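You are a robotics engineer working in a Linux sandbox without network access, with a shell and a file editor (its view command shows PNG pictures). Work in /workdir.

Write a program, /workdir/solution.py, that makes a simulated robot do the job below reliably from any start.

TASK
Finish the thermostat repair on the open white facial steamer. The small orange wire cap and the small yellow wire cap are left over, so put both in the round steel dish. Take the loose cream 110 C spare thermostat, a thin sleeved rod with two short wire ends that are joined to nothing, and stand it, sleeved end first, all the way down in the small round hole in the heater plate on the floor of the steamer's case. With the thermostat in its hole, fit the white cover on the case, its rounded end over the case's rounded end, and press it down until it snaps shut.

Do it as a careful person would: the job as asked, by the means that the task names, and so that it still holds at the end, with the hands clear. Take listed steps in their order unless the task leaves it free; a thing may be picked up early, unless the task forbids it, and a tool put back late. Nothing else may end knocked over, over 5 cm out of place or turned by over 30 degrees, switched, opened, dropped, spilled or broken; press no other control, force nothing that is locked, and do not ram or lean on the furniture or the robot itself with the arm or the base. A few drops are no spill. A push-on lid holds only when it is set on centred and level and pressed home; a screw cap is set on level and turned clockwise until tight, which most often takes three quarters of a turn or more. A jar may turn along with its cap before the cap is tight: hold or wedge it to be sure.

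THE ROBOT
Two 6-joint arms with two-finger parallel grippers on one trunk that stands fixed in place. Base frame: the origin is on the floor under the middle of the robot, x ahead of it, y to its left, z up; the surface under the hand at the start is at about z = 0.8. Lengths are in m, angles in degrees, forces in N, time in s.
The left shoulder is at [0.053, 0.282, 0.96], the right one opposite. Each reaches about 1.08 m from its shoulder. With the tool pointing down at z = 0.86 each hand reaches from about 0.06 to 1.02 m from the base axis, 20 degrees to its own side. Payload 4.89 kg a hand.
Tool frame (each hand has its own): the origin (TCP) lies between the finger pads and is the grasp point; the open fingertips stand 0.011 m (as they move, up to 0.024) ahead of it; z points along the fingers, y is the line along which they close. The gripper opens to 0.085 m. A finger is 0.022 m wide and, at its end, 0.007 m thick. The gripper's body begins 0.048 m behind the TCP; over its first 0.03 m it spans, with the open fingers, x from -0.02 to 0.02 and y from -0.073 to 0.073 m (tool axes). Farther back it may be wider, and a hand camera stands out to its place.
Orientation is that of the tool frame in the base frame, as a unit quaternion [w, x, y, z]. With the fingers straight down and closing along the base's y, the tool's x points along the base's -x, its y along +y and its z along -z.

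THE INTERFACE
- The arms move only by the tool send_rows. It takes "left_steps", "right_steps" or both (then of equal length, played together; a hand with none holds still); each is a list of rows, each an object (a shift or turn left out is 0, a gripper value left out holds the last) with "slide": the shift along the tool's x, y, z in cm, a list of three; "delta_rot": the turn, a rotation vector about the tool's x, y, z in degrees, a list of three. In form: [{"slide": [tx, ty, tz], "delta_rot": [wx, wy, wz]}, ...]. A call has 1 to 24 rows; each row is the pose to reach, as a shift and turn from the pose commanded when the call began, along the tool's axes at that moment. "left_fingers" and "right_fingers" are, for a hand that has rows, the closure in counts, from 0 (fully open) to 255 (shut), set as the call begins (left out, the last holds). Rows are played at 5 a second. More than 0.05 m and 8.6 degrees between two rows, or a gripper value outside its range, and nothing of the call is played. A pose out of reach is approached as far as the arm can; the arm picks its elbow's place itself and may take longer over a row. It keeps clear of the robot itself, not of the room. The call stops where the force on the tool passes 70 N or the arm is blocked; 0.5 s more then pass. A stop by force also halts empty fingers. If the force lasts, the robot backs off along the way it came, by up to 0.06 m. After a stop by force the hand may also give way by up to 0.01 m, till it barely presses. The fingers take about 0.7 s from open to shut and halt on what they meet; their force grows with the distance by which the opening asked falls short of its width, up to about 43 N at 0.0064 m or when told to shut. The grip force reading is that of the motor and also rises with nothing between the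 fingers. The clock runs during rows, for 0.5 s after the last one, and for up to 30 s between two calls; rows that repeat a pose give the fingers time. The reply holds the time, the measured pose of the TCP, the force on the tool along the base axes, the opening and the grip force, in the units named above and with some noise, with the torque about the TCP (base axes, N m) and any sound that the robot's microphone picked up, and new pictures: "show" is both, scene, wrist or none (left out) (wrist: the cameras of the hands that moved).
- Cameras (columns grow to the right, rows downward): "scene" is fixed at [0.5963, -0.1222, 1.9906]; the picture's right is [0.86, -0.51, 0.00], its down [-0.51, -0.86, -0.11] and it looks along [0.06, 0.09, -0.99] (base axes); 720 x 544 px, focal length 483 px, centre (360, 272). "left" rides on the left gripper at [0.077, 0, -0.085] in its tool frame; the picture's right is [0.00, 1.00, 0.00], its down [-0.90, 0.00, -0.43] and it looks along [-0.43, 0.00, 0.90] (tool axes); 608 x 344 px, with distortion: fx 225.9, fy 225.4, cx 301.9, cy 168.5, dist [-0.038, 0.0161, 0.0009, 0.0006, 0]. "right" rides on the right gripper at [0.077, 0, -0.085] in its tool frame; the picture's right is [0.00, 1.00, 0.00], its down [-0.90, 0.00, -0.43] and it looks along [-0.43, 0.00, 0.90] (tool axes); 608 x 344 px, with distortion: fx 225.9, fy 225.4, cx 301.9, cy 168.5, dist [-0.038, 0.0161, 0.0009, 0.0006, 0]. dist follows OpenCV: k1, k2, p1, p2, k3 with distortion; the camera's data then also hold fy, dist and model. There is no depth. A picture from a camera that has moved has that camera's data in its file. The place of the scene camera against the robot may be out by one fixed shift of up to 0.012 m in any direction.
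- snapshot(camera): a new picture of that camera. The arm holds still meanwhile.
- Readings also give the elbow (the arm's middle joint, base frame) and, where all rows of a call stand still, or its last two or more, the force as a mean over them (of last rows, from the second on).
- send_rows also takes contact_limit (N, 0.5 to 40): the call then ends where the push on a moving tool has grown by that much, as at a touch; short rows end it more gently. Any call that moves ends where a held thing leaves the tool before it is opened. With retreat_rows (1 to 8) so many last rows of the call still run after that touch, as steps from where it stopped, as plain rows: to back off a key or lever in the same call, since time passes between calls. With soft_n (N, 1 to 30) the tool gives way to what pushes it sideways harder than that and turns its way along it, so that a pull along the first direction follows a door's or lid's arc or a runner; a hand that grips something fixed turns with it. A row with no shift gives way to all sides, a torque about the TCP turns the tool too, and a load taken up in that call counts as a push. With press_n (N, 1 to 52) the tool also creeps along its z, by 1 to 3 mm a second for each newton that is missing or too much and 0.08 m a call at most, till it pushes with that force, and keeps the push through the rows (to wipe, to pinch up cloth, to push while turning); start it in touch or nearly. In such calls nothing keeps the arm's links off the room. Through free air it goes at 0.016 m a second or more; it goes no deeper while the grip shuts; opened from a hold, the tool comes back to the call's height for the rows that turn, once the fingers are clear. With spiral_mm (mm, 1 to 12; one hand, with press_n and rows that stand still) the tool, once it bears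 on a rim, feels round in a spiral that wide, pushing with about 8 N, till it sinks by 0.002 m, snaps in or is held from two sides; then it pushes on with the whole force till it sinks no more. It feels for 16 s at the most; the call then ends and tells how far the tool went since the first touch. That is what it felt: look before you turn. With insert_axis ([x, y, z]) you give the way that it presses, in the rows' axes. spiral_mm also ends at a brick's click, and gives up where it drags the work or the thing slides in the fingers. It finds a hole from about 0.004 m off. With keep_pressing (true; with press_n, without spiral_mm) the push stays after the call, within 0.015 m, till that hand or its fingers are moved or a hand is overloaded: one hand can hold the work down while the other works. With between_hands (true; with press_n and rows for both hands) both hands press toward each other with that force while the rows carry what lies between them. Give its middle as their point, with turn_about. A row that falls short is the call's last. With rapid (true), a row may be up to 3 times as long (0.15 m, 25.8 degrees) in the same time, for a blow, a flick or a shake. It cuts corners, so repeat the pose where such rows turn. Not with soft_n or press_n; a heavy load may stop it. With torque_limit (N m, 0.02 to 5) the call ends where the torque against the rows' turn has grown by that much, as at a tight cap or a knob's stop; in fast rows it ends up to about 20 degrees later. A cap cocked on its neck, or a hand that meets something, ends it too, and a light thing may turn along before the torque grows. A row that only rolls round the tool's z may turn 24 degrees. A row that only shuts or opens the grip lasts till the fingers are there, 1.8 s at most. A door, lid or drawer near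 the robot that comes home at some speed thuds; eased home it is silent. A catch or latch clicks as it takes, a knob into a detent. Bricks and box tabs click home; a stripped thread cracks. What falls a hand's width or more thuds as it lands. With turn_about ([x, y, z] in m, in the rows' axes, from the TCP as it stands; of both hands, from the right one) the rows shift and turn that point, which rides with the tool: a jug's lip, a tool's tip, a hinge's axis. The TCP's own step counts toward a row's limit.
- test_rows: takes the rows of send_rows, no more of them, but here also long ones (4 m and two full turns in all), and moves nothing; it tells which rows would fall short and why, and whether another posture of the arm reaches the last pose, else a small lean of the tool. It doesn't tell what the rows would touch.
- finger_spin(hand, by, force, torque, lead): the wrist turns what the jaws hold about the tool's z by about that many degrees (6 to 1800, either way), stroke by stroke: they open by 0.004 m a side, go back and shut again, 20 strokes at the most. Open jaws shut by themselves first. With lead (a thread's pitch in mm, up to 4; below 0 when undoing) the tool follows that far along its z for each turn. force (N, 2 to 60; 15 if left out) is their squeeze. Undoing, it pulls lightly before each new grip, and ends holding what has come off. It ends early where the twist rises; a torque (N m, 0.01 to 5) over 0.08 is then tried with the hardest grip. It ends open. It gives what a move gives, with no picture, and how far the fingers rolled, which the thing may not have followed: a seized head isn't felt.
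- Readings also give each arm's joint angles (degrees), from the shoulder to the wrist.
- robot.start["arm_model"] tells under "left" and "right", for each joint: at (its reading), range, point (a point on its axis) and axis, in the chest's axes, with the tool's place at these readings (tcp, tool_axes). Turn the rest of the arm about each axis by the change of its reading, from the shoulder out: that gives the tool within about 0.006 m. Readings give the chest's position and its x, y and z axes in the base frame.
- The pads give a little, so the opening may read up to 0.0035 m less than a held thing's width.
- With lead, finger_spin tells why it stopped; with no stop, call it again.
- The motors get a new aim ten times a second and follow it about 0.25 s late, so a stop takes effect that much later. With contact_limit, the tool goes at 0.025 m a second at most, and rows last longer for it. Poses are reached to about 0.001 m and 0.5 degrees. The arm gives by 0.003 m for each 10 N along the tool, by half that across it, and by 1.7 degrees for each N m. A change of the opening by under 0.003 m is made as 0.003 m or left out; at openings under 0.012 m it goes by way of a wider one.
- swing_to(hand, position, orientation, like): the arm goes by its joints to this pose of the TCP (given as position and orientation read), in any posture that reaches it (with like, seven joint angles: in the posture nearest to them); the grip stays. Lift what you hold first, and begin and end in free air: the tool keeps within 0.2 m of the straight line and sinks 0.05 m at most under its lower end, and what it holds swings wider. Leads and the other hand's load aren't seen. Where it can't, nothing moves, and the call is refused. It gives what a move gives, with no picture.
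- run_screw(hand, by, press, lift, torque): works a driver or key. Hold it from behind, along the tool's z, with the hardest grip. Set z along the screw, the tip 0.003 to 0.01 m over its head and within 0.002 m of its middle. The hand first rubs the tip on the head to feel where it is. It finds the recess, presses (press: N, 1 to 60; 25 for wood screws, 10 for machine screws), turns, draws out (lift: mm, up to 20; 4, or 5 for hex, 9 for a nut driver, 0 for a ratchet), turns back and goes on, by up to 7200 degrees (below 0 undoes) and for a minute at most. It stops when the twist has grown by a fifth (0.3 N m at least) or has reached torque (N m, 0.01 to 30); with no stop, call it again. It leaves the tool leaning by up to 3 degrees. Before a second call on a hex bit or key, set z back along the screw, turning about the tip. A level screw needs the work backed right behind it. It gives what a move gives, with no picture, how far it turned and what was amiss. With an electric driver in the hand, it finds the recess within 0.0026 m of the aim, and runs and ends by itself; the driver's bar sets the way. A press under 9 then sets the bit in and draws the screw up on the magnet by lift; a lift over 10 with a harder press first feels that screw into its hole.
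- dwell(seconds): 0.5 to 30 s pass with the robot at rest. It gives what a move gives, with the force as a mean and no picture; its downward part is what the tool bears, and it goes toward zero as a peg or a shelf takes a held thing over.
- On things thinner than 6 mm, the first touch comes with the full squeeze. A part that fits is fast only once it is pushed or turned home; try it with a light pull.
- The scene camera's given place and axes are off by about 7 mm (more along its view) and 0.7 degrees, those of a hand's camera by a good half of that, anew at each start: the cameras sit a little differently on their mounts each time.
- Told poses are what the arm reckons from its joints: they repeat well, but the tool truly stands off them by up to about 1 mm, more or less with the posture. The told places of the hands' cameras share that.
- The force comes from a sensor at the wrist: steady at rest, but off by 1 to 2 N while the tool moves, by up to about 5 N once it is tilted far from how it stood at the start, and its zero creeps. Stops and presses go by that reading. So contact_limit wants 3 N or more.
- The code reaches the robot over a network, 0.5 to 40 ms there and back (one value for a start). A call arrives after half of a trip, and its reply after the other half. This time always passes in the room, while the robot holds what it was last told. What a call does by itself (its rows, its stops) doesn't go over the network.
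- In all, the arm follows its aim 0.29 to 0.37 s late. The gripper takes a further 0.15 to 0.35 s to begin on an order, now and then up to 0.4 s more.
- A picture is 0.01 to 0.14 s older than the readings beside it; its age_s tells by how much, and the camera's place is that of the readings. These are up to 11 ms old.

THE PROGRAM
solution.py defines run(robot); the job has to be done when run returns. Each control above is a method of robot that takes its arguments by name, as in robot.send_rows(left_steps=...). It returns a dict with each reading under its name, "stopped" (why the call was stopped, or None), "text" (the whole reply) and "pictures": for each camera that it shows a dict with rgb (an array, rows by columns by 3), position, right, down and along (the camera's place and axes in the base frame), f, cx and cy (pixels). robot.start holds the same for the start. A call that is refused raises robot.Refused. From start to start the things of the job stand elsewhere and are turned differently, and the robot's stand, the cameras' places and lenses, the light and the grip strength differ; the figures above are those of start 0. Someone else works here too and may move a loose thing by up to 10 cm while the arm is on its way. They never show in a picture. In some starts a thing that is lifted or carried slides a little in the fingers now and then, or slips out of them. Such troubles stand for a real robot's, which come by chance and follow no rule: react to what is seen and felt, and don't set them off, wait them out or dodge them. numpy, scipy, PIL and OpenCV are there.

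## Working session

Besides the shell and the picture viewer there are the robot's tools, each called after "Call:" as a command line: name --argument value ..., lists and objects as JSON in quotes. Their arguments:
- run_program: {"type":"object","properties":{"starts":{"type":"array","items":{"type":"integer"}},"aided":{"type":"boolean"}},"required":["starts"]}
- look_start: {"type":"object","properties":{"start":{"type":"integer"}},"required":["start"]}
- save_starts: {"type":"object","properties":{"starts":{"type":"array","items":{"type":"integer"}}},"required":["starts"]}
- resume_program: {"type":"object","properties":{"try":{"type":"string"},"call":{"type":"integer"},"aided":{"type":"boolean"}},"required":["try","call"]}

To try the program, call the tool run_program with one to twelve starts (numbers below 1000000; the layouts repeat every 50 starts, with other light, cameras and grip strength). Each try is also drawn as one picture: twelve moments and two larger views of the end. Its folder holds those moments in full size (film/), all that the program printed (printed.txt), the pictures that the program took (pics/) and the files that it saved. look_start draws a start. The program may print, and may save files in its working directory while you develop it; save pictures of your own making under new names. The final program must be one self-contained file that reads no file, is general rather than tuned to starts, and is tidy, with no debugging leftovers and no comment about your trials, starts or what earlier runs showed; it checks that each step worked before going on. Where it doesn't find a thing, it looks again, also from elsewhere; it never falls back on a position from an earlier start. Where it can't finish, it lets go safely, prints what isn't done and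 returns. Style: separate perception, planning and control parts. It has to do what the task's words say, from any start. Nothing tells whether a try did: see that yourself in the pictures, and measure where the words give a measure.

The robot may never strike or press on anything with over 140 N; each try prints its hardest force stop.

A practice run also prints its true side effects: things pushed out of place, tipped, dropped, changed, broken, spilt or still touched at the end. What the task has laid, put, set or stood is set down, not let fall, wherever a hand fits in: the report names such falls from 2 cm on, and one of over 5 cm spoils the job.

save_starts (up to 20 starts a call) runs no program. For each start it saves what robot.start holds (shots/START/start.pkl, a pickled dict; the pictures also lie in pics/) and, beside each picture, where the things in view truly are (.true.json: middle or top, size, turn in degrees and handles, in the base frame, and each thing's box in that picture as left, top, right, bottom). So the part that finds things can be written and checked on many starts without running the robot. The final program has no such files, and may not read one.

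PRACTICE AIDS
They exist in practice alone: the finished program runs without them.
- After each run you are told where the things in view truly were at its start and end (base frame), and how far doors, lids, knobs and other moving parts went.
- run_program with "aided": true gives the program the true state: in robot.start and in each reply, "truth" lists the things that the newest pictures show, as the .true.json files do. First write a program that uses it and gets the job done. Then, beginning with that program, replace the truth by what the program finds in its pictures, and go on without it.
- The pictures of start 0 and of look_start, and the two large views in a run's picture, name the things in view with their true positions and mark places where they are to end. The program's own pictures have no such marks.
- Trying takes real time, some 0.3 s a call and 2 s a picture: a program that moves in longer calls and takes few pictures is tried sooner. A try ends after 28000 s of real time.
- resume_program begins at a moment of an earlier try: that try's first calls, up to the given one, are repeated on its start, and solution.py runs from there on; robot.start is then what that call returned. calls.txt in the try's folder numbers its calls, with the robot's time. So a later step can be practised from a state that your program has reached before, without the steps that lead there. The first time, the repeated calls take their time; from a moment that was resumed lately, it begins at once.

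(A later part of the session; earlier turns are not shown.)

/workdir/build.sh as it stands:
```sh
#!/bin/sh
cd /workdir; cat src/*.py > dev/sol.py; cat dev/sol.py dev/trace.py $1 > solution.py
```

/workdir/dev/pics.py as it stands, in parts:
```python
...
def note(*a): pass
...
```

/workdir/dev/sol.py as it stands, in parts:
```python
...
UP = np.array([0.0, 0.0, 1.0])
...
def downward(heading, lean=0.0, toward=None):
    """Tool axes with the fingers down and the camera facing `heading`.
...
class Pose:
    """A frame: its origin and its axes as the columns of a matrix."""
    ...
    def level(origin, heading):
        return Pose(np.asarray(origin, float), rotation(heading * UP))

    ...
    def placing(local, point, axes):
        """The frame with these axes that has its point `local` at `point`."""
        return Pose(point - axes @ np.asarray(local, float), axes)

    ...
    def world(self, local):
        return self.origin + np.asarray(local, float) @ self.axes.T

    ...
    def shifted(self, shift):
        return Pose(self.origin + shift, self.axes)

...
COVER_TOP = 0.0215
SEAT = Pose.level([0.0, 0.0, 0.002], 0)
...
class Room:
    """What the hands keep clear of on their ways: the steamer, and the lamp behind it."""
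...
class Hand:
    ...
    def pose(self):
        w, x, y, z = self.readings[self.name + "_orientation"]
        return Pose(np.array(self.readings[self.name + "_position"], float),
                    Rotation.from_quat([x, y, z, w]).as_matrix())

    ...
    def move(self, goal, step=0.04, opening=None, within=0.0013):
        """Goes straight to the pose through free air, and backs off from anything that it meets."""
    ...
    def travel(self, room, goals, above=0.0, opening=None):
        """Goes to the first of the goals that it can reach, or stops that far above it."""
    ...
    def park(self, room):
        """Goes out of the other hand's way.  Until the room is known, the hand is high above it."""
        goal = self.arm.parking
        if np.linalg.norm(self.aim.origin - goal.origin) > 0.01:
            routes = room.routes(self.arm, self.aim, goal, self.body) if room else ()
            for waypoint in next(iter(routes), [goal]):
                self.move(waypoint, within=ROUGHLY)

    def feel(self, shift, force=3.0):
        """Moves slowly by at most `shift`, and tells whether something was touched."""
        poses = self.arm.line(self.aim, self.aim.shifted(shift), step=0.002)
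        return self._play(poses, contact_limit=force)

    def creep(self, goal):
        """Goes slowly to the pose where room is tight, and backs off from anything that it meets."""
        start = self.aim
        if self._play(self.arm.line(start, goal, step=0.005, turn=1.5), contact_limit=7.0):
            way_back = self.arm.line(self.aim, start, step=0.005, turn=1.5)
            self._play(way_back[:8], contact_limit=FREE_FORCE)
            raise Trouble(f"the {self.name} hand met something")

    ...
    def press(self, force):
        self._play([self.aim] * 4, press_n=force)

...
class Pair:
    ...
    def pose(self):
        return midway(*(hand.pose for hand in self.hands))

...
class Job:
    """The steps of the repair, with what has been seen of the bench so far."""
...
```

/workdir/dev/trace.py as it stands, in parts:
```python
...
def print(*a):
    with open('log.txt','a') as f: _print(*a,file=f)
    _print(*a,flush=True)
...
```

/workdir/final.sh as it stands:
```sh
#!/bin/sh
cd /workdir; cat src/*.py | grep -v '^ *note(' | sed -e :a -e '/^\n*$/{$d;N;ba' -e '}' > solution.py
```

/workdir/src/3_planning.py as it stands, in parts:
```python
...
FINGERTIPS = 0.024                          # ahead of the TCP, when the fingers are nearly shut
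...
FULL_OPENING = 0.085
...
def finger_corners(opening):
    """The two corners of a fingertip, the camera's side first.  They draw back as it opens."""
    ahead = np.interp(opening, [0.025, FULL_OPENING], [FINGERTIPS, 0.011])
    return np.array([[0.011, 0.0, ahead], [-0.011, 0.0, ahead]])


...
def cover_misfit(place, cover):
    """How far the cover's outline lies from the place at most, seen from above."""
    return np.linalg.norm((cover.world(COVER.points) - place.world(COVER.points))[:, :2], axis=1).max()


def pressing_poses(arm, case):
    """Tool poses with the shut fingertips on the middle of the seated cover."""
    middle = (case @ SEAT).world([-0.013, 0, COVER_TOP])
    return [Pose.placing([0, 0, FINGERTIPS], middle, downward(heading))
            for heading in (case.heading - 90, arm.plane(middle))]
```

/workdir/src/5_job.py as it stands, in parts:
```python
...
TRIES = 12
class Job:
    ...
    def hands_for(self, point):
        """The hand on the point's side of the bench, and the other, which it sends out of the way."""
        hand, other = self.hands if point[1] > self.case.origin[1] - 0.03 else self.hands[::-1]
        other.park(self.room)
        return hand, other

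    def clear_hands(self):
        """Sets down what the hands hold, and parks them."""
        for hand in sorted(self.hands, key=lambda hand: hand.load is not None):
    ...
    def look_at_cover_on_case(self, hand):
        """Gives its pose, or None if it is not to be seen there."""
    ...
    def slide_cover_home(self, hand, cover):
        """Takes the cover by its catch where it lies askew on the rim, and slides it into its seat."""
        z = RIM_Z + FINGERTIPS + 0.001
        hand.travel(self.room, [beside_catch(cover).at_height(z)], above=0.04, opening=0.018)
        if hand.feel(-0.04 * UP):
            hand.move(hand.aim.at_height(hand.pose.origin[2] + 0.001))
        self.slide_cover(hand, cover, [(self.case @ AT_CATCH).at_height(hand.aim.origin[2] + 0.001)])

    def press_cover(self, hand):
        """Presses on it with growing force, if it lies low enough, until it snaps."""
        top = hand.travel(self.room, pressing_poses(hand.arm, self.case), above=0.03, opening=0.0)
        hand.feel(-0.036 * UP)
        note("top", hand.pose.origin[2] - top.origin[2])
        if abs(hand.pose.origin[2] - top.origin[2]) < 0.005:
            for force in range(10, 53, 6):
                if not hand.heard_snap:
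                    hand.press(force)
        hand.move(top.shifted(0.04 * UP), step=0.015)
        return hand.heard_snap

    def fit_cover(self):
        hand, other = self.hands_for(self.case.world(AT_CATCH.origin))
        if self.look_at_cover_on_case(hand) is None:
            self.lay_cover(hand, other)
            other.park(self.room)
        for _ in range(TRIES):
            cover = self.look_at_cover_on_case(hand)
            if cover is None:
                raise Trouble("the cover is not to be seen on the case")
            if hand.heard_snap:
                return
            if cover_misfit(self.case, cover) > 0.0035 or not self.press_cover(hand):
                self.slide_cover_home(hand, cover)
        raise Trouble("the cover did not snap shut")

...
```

Call:
resume_program --try "042_start154" --call 347 --aided false

```text
start 154: the program ran to its end; ended at 824 s after 273 calls; force stops 1, the hardest at 70 N; side effects: steamer/cap is still touched; picture: runs/072_start154/film.png
truly, at the start (base frame, m): wire cap middle [0.894, 0.416, 0.81], turned 96.0 degrees; steel parts dish middle [0.341, 0.13, 0.821], turned 152.0 degrees; wire cap middle [0.902, 0.377, 0.81], turned 79.0 degrees; spare thermostat middle [0.401, -0.05, 0.804], turned 90.0 degrees; heater hole top [0.673, 0.11, 0.819], turned -90.0 degrees; facial steamer middle [0.645, 0.092, 0.875], turned -90.0 degrees; steam nozzle middle [0.645, -0.15, 0.87], turned to 0.0 degrees (shut 0.0, open 90.0); insulation offcut middle [0.55, -0.25, 0.802], turned 30.0 degrees; insulation offcut middle [0.595, -0.295, 0.802], turned 110.0 degrees; arm set screw middle [0.641, 0.058, 0.886], turned to 0.0 degrees (shut 0.0, open 540.0); heat knob middle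 [0.546, 0.076, 0.889], turned to 35.0 degrees (shut -35.0, open 35.0); white switch lead middle [0.605, 0.163, 0.9]; insulating tape middle [0.65, 0.435, 0.814], turned 50.0 degrees; wired thermostat middle [0.596, 0.068, 0.844], turned 177.0 degrees; pliers middle [0.559, -0.418, 0.808], turned -15.0 degrees; white lamp lead middle [0.619, 0.176, 0.881]
truly, at the end (base frame, m): wire cap middle [0.348, 0.145, 0.819], turned 63.0 degrees; steel parts dish middle [0.341, 0.13, 0.821], turned 152.0 degrees; wire cap middle [0.333, 0.114, 0.819], turned 63.0 degrees; facial steamer middle [0.652, 0.089, 0.875], turned -90.0 degrees; steamer cover middle [0.65, 0.089, 0.953], turned -90.0 degrees; heat knob middle [0.552, 0.072, 0.889], turned to 35.0 degrees (shut -35.0, open 35.0); steamer power switch middle [0.549, 0.128, 0.884], turned to -25.0 degrees (shut -25.0, open 25.0); foam mat middle [0.723, 0.246, 0.802], turned -86.0 degrees; bit screwdriver middle [0.83, 0.069, 0.817], turned 104.0 degrees; steam nozzle middle [0.651, -0.153, 0.87], turned to 0.0 degrees (shut 0.0, open 90.0); insulating tape middle [0.706, 0.294, 0.814], turned -70.0 degrees; burnt thermostat middle [0.865, 0.313, 0.809], turned 107.0 degrees; soldering station dial middle [0.915, -0.12, 0.839], turned to 0.0 degrees (shut 0.0, open 270.0); insulation offcut middle [0.55, -0.25, 0.802], turned 30.0 degrees; insulating tape middle [0.65, 0.434, 0.814], turned 50.0 degrees; soldering station cord middle [1.011, 0.068, 0.811]
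truly, parts that move: steam nozzle turns from 0 (shut) to 90 (open) degrees: 0 at the start, 0 to 0 on the way, 0 at the end; arm set screw turns from 0 (shut) to 540 (open) degrees: 0 at the start, 0 to 0 on the way, 0 at the end; heat knob turns from -35 (shut) to 35 (open) degrees: 35 at the start, 35 to 35 on the way, 35 at the end; steamer power switch turns from -25 (shut) to 25 (open) degrees: -25 at the start, -25 to -25 on the way, -25 at the end; soldering station dial turns from 0 (shut) to 270 (open) degrees: 0 at the start, 0 to 0 on the way, 0 at the end
59 -3 LIFTool passed its limit at 70 N (the r -6 -3 -4 -6 -3 -3 -5 -3 -4 -5 -4 -2 snap-up -4 -4 LIFT -5 -4 -3 -2 -4 -6 LIFT -4 -2 -4 -3 -2 -3 -4 -2 -5 LIFT -3 -4 -4 -5 LIFT -4 -4 -4 -2 -6 LIFT LIFT -4 -3 -3 -4 -4 -3 -4 -4 -4 -4 -5 -3 -1 -4
```

Call:
resume_program --try "050_start300" --call 290 --aided false

```text
start 300: the program ran to its end; ended at 705 s after 274 calls; force stops 0; side effects: steamer/cap is still touched; picture: runs/073_start300/film.png
truly, at the start (base frame, m): wire cap middle [0.894, 0.316, 0.81], turned 96.0 degrees; steel parts dish middle [0.394, 0.026, 0.821], turned -82.0 degrees; wire cap middle [0.902, 0.277, 0.81], turned 79.0 degrees; spare thermostat middle [0.401, -0.15, 0.804], turned 90.0 degrees; heater hole top [0.673, 0.01, 0.819], turned -90.0 degrees; facial steamer middle [0.645, -0.008, 0.875], turned -90.0 degrees; steam nozzle middle [0.645, -0.25, 0.87], turned to 0.0 degrees (shut 0.0, open 90.0); white switch lead middle [0.605, 0.063, 0.9]; white lamp lead middle [0.619, 0.076, 0.881]; steamer power switch middle [0.542, 0.031, 0.884], turned to -25.0 degrees (shut -25.0, open 25.0); red wire middle [0.646, 0.04, 0.884];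 arm set screw middle [0.641, -0.042, 0.886], turned to 0.0 degrees (shut 0.0, open 540.0); heat knob middle [0.545, -0.024, 0.889], turned to 35.0 degrees (shut -35.0, open 35.0); blue wire middle [0.661, 0.064, 0.871]; brown wire middle [0.619, 0.055, 0.851]; insulation offcut middle [0.55, -0.35, 0.802], turned 30.0 degrees
truly, at the end (base frame, m): wire cap middle [0.403, 0.04, 0.819], turned 56.0 degrees; steel parts dish middle [0.394, 0.026, 0.821], turned -82.0 degrees; wire cap middle [0.385, 0.012, 0.819], turned 55.0 degrees; facial steamer middle [0.65, -0.012, 0.875], turned -89.0 degrees; steamer cover middle [0.649, -0.011, 0.953], turned -90.0 degrees; heat knob middle [0.551, -0.029, 0.889], turned to 35.0 degrees (shut -35.0, open 35.0); steamer power switch middle [0.547, 0.026, 0.884], turned to -25.0 degrees (shut -25.0, open 25.0); foam mat middle [0.723, 0.145, 0.802], turned -86.0 degrees; bit screwdriver middle [0.83, -0.031, 0.817], turned 104.0 degrees; steam nozzle middle [0.652, -0.254, 0.87], turned to 0.0 degrees (shut 0.0, open 90.0); insulating tape middle [0.705, 0.194, 0.814], turned -70.0 degrees; burnt thermostat middle [0.865, 0.213, 0.809], turned 107.0 degrees; soldering station dial middle [0.915, -0.22, 0.839], turned to 0.0 degrees (shut 0.0, open 270.0); insulation offcut middle [0.55, -0.35, 0.802], turned 30.0 degrees; insulating tape middle [0.65, 0.334, 0.814], turned 50.0 degrees; pliers middle [0.559, -0.518, 0.808], turned -15.0 degrees
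truly, parts that move: steam nozzle turns from 0 (shut) to 90 (open) degrees: 0 at the start, 0 to 0 on the way, 0 at the end; steamer power switch turns from -25 (shut) to 25 (open) degrees: -25 at the start, -25 to -25 on the way, -25 at the end; arm set screw turns from 0 (shut) to 540 (open) degrees: 0 at the start, 0 to 0 on the way, 0 at the end; heat knob turns from -35 (shut) to 35 (open) degrees: 35 at the start, 35 to 35 on the way, 35 at the end; soldering station dial turns from 0 (shut) to 270 (open) degrees: 0 at the start, 0 to 0 on the way, 0 at the end
59 0 snap-up 1 -2 -1 -2 1 -1 0 -3 -1 0 -2 -4 0 -1 0 -2 -1 -3 0 -2 -1 2 LIFT 0 0 -2 -1 -1 LIFT -1 -1 0 LIFT -1 -3 -1 0 LIFT -1 -2 -1 0 -2 LIFT LIFT -2 0 -1 -2 0 0 -2 0 -1 -3 -2 -1 -1 -1
```

```bash
cd /workdir && cp -r src src_old10 && cat dev/ed.py && python3 - <<'EOF'
import re
def sub(f,a,b):
    s=open(f).read(); assert s.count(a)==1,(a,s.count(a)); open(f,'w').write(s.replace(a,b))
sub('src/3_planning.py','''    """Tool poses with the shut fingertips on the middle of the seated cover."""
    middle = (case @ SEAT).world([-0.013, 0, COVER_TOP])
    return [Pose.placing([0, 0, FINGERTIPS], middle, downward(heading))
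''','''    """Tool poses with the open fingertips on either side of the seated cover's middle."""
    middle = (case @ SEAT).world([-0.013, 0, COVER_TOP])
    return [Pose.placing(finger_corners(FULL_OPENING).mean(axis=0), middle, downward(heading))
''')
sub('src/5_job.py','''        """Presses on it with growing force, if it lies low enough, until it snaps."""
        top = hand.travel(self.room, pressing_poses(hand.arm, self.case), above=0.03, opening=0.0)
        hand.feel(-0.036 * UP)
        note("top", hand.pose.origin[2] - top.origin[2])
        if abs(hand.pose.origin[2] - top.origin[2]) < 0.005:
            for force in range(10, 53, 6):
                if not hand.heard_snap:
                    hand.press(force)
        hand.move(top.shifted(0.04 * UP), step=0.015)
        return hand.heard_snap
''','''        """Presses on it harder and harder until it snaps, unless it is felt not to lie in its seat."""
        top = hand.travel(self.room, pressing_poses(hand.arm, self.case), 0.03, FULL_OPENING)
        hand.creep(top.shifted(0.008 * UP))
        for force in (12, 25, 38, 50):
            hand.press(force)
            note("top", force, hand.pose.origin - top.origin, hand.opening, hand.readings[hand.name + "_ft_force"])
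            if hand.heard_snap or abs(hand.pose.origin[2] - top.origin[2]) > 0.005:
                break
        hand.move(top.shifted(0.06 * UP), step=0.015)
''')
sub('src/5_job.py','''            other.park(self.room)
        for _ in range(TRIES):
            cover = self.look_at_cover_on_case(hand)
''','''            other.park(self.room)
        pressing = False
        for _ in range(TRIES):
            cover = self.look_at_cover_on_case(hand)
''')
sub('src/5_job.py','''            if cover_misfit(self.case, cover) > 0.0035 or not self.press_cover(hand):
                self.slide_cover_home(hand, cover)
''','''            pressing = not pressing and cover_misfit(self.case, cover) < 0.0035
            if pressing:
                self.press_cover(hand)
            else:
                self.slide_cover_home(hand, cover)
''')
EOF
cat dev/mkmg.py; cat dev/mg.py | cut -c1-200; cat dev/lay.py; sed -n '280,292p' runs/050_start300/calls.txt
```

```text
def sub(f,a,b,n=1):
    f='/workdir/src/'+f
    s=open(f).read(); assert s.count(a)>=1,(f,a); open(f,'w').write(s.replace(a,b,n))
def between(f,a,b,new):
    f='/workdir/src/'+f
    s=open(f).read(); i=s.index(a); j=s.index(b,i) if b else len(s); open(f,'w').write(s[:i]+new+s[j:])
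import sys,pickle,glob,re
run=sys.argv[1]; M={}
for f in sorted(glob.glob(f'/workdir/runs/{run}/p*.pkl'),key=lambda f:int(re.findall(r'p(\d+)\.pkl',f)[0])):
    p=pickle.load(open(f,'rb')); M[p['hand']]=([round(float(x),6) for x in p['mount']],[round(float(x),4) for x in p['gains']])
open('/workdir/dev/mg.py','w').write(f'''
MG={M}
def resumed(robot):
    job=Job(robot)
    for h in job.hands: h.mount,h.gains=map(np.array,MG[h.name])
    return job
''')
print(M)

MG={'left': ([0.002363, 0.002239, 0.002818, 0.400796, 0.299986, 0.328892], [0.96, 1.0, 1.0435]), 'right': ([-0.00059, 0.004017, 0.00451, -0.117913, 0.61348, -0.007477], [0.9778, 1.0, 1.0234])}
def resumed(robot):
    job=Job(robot)
    for h in job.hands: h.mount,h.gains=map(np.array,MG[h.name])
    return job

QUIET=('dark','share','   off')
def run(robot):
    job=resumed(robot); L,R=job.hands; hands=job.hands; rd=L.readings
    job.room=Room(Pose.level([0.6449,-0.0067,0.945],90.01))
    pair=Pair(L,R)
    job.reach_for_ends(pair, Pose.level([0.8159,-0.2036,0.809],92.01))
    job.carry_cover(pair); pair.let_go()
    for hand in pair.hands: hand.move(hand.aim.at_height(max(hand.aim.origin[2] + 0.03, CARRY_Z + 0.02)), step=0.02)
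    print(job.attempt(job.fit_cover))
280 398.4 s send_rows
281 398.4 s test_rows
282 399.8 s send_rows
283 403.4 s send_rows
284 403.4 s snapshot
285 403.5 s test_rows
286 405.1 s send_rows
287 406.3 s send_rows
288 407.3 s send_rows
289 408.3 s send_rows
290 409.3 s send_rows
291 413.5 s send_rows
292 414.9 s send_rows
```

```bash
cd /workdir && cat > dev/pc.py <<'EOF'

QUIET=('   off',)
def run(robot):
    job=Job(robot); L=job.hands[0]; x,y,_=L.pose.origin
    job.room=Room(Pose.level([x,y+0.013,0.945],90.0))
    job.press_cover(L); print(L.heard_snap,L.pose.origin,L.opening)
EOF
./build.sh dev/pc.py
```

```text
(no output)
```

Call:
resume_program --try "050_start300" --call 290 --aided false

```text
start 300: the program ran to its end; ended at 421 s after 10 calls; force stops 0; side effects: none; picture: runs/074_start300/film.png
truly, at the start (base frame, m): wire cap middle [0.894, 0.316, 0.81], turned 96.0 degrees; steel parts dish middle [0.394, 0.026, 0.821], turned -82.0 degrees; wire cap middle [0.902, 0.277, 0.81], turned 79.0 degrees; spare thermostat middle [0.401, -0.15, 0.804], turned 90.0 degrees; heater hole top [0.673, 0.01, 0.819], turned -90.0 degrees; facial steamer middle [0.645, -0.008, 0.875], turned -90.0 degrees; steam nozzle middle [0.645, -0.25, 0.87], turned to 0.0 degrees (shut 0.0, open 90.0); white switch lead middle [0.605, 0.063, 0.9]; white lamp lead middle [0.619, 0.076, 0.881]; steamer power switch middle [0.542, 0.031, 0.884], turned to -25.0 degrees (shut -25.0, open 25.0); red wire middle [0.646, 0.04, 0.884]; arm set screw middle [0.641, -0.042, 0.886], turned to 0.0 degrees (shut 0.0, open 540.0); heat knob middle [0.545, -0.024, 0.889], turned to 35.0 degrees (shut -35.0, open 35.0); blue wire middle [0.661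, 0.064, 0.871]; brown wire middle [0.619, 0.055, 0.851]; insulation offcut middle [0.55, -0.35, 0.802], turned 30.0 degrees
truly, at the end (base frame, m): wire cap middle [0.403, 0.04, 0.819], turned 56.0 degrees; steel parts dish middle [0.394, 0.026, 0.821], turned -82.0 degrees; wire cap middle [0.385, 0.012, 0.819], turned 55.0 degrees; facial steamer middle [0.645, -0.008, 0.875], turned -90.0 degrees; steamer cover middle [0.645, -0.008, 0.953], turned -90.0 degrees; heat knob middle [0.546, -0.024, 0.889], turned to 35.0 degrees (shut -35.0, open 35.0); steamer power switch middle [0.542, 0.031, 0.884], turned to -25.0 degrees (shut -25.0, open 25.0); steam nozzle middle [0.645, -0.25, 0.87], turned to 0.0 degrees (shut 0.0, open 90.0); foam mat middle [0.721, 0.147, 0.802], turned -86.0 degrees; bit screwdriver middle [0.829, -0.03, 0.817], turned 104.0 degrees; insulating tape middle [0.705, 0.195, 0.814], turned -70.0 degrees; burnt thermostat middle [0.865, 0.214, 0.809], turned 107.0 degrees; pliers middle [0.559, -0.518, 0.808], turned -15.0 degrees; soldering station dial middle [0.915, -0.22, 0.839], turned to 0.0 degrees (shut 0.0, open 270.0); insulation offcut middle [0.55, -0.35, 0.802], turned 30.0 degrees; insulating tape middle [0.65, 0.335, 0.814], turned 50.0 degrees
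truly, parts that move: steam nozzle turns from 0 (shut) to 90 (open) degrees: 0 at the start, 0 to 0 on the way, 0 at the end; steamer power switch turns from -25 (shut) to 25 (open) degrees: -25 at the start, -25 to -25 on the way, -25 at the end; arm set screw turns from 0 (shut) to 540 (open) degrees: 0 at the start, 0 to 0 on the way, 0 at the end; heat knob turns from -35 (shut) to 35 (open) degrees: 35 at the start, 35 to 35 on the way, 35 at the end; soldering station dial turns from 0 (shut) to 270 (open) degrees: 0 at the start, 0 to 0 on the way, 0 at the end
[416 p-1] top 12 [ 0.0002 -0.0004  0.    ] 0.0855 [-2.6, 1.7, 14.4]
[417 p-1]    ! left None snap [0.6452, -0.0205, 0.9795] h-179.89 0.0855
[417 p-1] top 25 [ 0.0004 -0.0006  0.    ] 0.0855 [-3.6, 2.0, 24.3]
True [ 0.6451 -0.0197  1.0392] 0.0852
```

Call:
resume_program --try "042_start154" --call 347 --aided false

```text
start 154: the program ran to its end; ended at 531 s after 11 calls; force stops 0; side effects: none; picture: runs/075_start154/film.png
truly, at the start (base frame, m): wire cap middle [0.894, 0.416, 0.81], turned 96.0 degrees; steel parts dish middle [0.341, 0.13, 0.821], turned 152.0 degrees; wire cap middle [0.902, 0.377, 0.81], turned 79.0 degrees; spare thermostat middle [0.401, -0.05, 0.804], turned 90.0 degrees; heater hole top [0.673, 0.11, 0.819], turned -90.0 degrees; facial steamer middle [0.645, 0.092, 0.875], turned -90.0 degrees; steam nozzle middle [0.645, -0.15, 0.87], turned to 0.0 degrees (shut 0.0, open 90.0); insulation offcut middle [0.55, -0.25, 0.802], turned 30.0 degrees; insulation offcut middle [0.595, -0.295, 0.802], turned 110.0 degrees; arm set screw middle [0.641, 0.058, 0.886], turned to 0.0 degrees (shut 0.0, open 540.0); heat knob middle [0.546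, 0.076, 0.889], turned to 35.0 degrees (shut -35.0, open 35.0); white switch lead middle [0.605, 0.163, 0.9]; insulating tape middle [0.65, 0.435, 0.814], turned 50.0 degrees; wired thermostat middle [0.596, 0.068, 0.844], turned 177.0 degrees; pliers middle [0.559, -0.418, 0.808], turned -15.0 degrees; white lamp lead middle [0.619, 0.176, 0.881]
truly, at the end (base frame, m): wire cap middle [0.348, 0.145, 0.819], turned 63.0 degrees; steel parts dish middle [0.341, 0.13, 0.821], turned 152.0 degrees; wire cap middle [0.333, 0.114, 0.819], turned 63.0 degrees; facial steamer middle [0.645, 0.092, 0.875], turned -90.0 degrees; steamer cover middle [0.645, 0.092, 0.953], turned -90.0 degrees; heat knob middle [0.546, 0.076, 0.889], turned to 35.0 degrees (shut -35.0, open 35.0); steamer power switch middle [0.543, 0.131, 0.884], turned to -25.0 degrees (shut -25.0, open 25.0); steam nozzle middle [0.645, -0.15, 0.87], turned to -0.0 degrees (shut 0.0, open 90.0); foam mat middle [0.721, 0.247, 0.802], turned -86.0 degrees; bit screwdriver middle [0.829, 0.07, 0.817], turned 104.0 degrees; insulating tape middle [0.705, 0.295, 0.814], turned -70.0 degrees; burnt thermostat middle [0.865, 0.314, 0.809], turned 107.0 degrees; soldering station dial middle [0.915, -0.12, 0.839], turned to 0.0 degrees (shut 0.0, open 270.0); pliers middle [0.559, -0.418, 0.808], turned -15.0 degrees; insulation offcut middle [0.55, -0.25, 0.802], turned 30.0 degrees; soldering iron middle [0.975, -0.114, 0.898], turned 0.0 degrees
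truly, parts that move: steam nozzle turns from 0 (shut) to 90 (open) degrees: 0 at the start, 0 to 0 on the way, -0 at the end; arm set screw turns from 0 (shut) to 540 (open) degrees: 0 at the start, 0 to 0 on the way, 0 at the end; heat knob turns from -35 (shut) to 35 (open) degrees: 35 at the start, 35 to 35 on the way, 35 at the end; steamer power switch turns from -25 (shut) to 25 (open) degrees: -25 at the start, -25 to -25 on the way, -25 at the end; soldering station dial turns from 0 (shut) to 270 (open) degrees: 0 at the start, 0 to 0 on the way, 0 at the end
[525 p-1] top 12 [ 0.     -0.0005 -0.0002] 0.0855 [-2.3, 0.1, 16.8]
[526 p-1] top 25 [ 0.0001 -0.0006 -0.0003] 0.0855 [-3.3, 0.8, 25.0]
[528 p-1]    ! left None snap [0.6459, 0.0786, 0.979] h-179.77 0.0855
[528 p-1] top 38 [ 0.0002 -0.0004 -0.0005] 0.0855 [-1.8, 0.1, 39.0]
True [0.6454 0.0791 1.0399] 0.0851
```

```bash
cd /workdir && ./final.sh && cp solution.py final_v2.py; awk 'length>105{print FILENAME": "FNR": "length}' solution.py; python3 -m pyflakes solution.py 2>&1 | head; python3 -c "import ast;ast.parse(open('solution.py').read())"; grep -n "note\|truth\|open(" solution.py; wc -l solution.py
```

```text
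python3.13: No module named pyflakes
598:def looks_open(view, case):
1511:            if looks_open(view, self.case):
1580 solution.py
```

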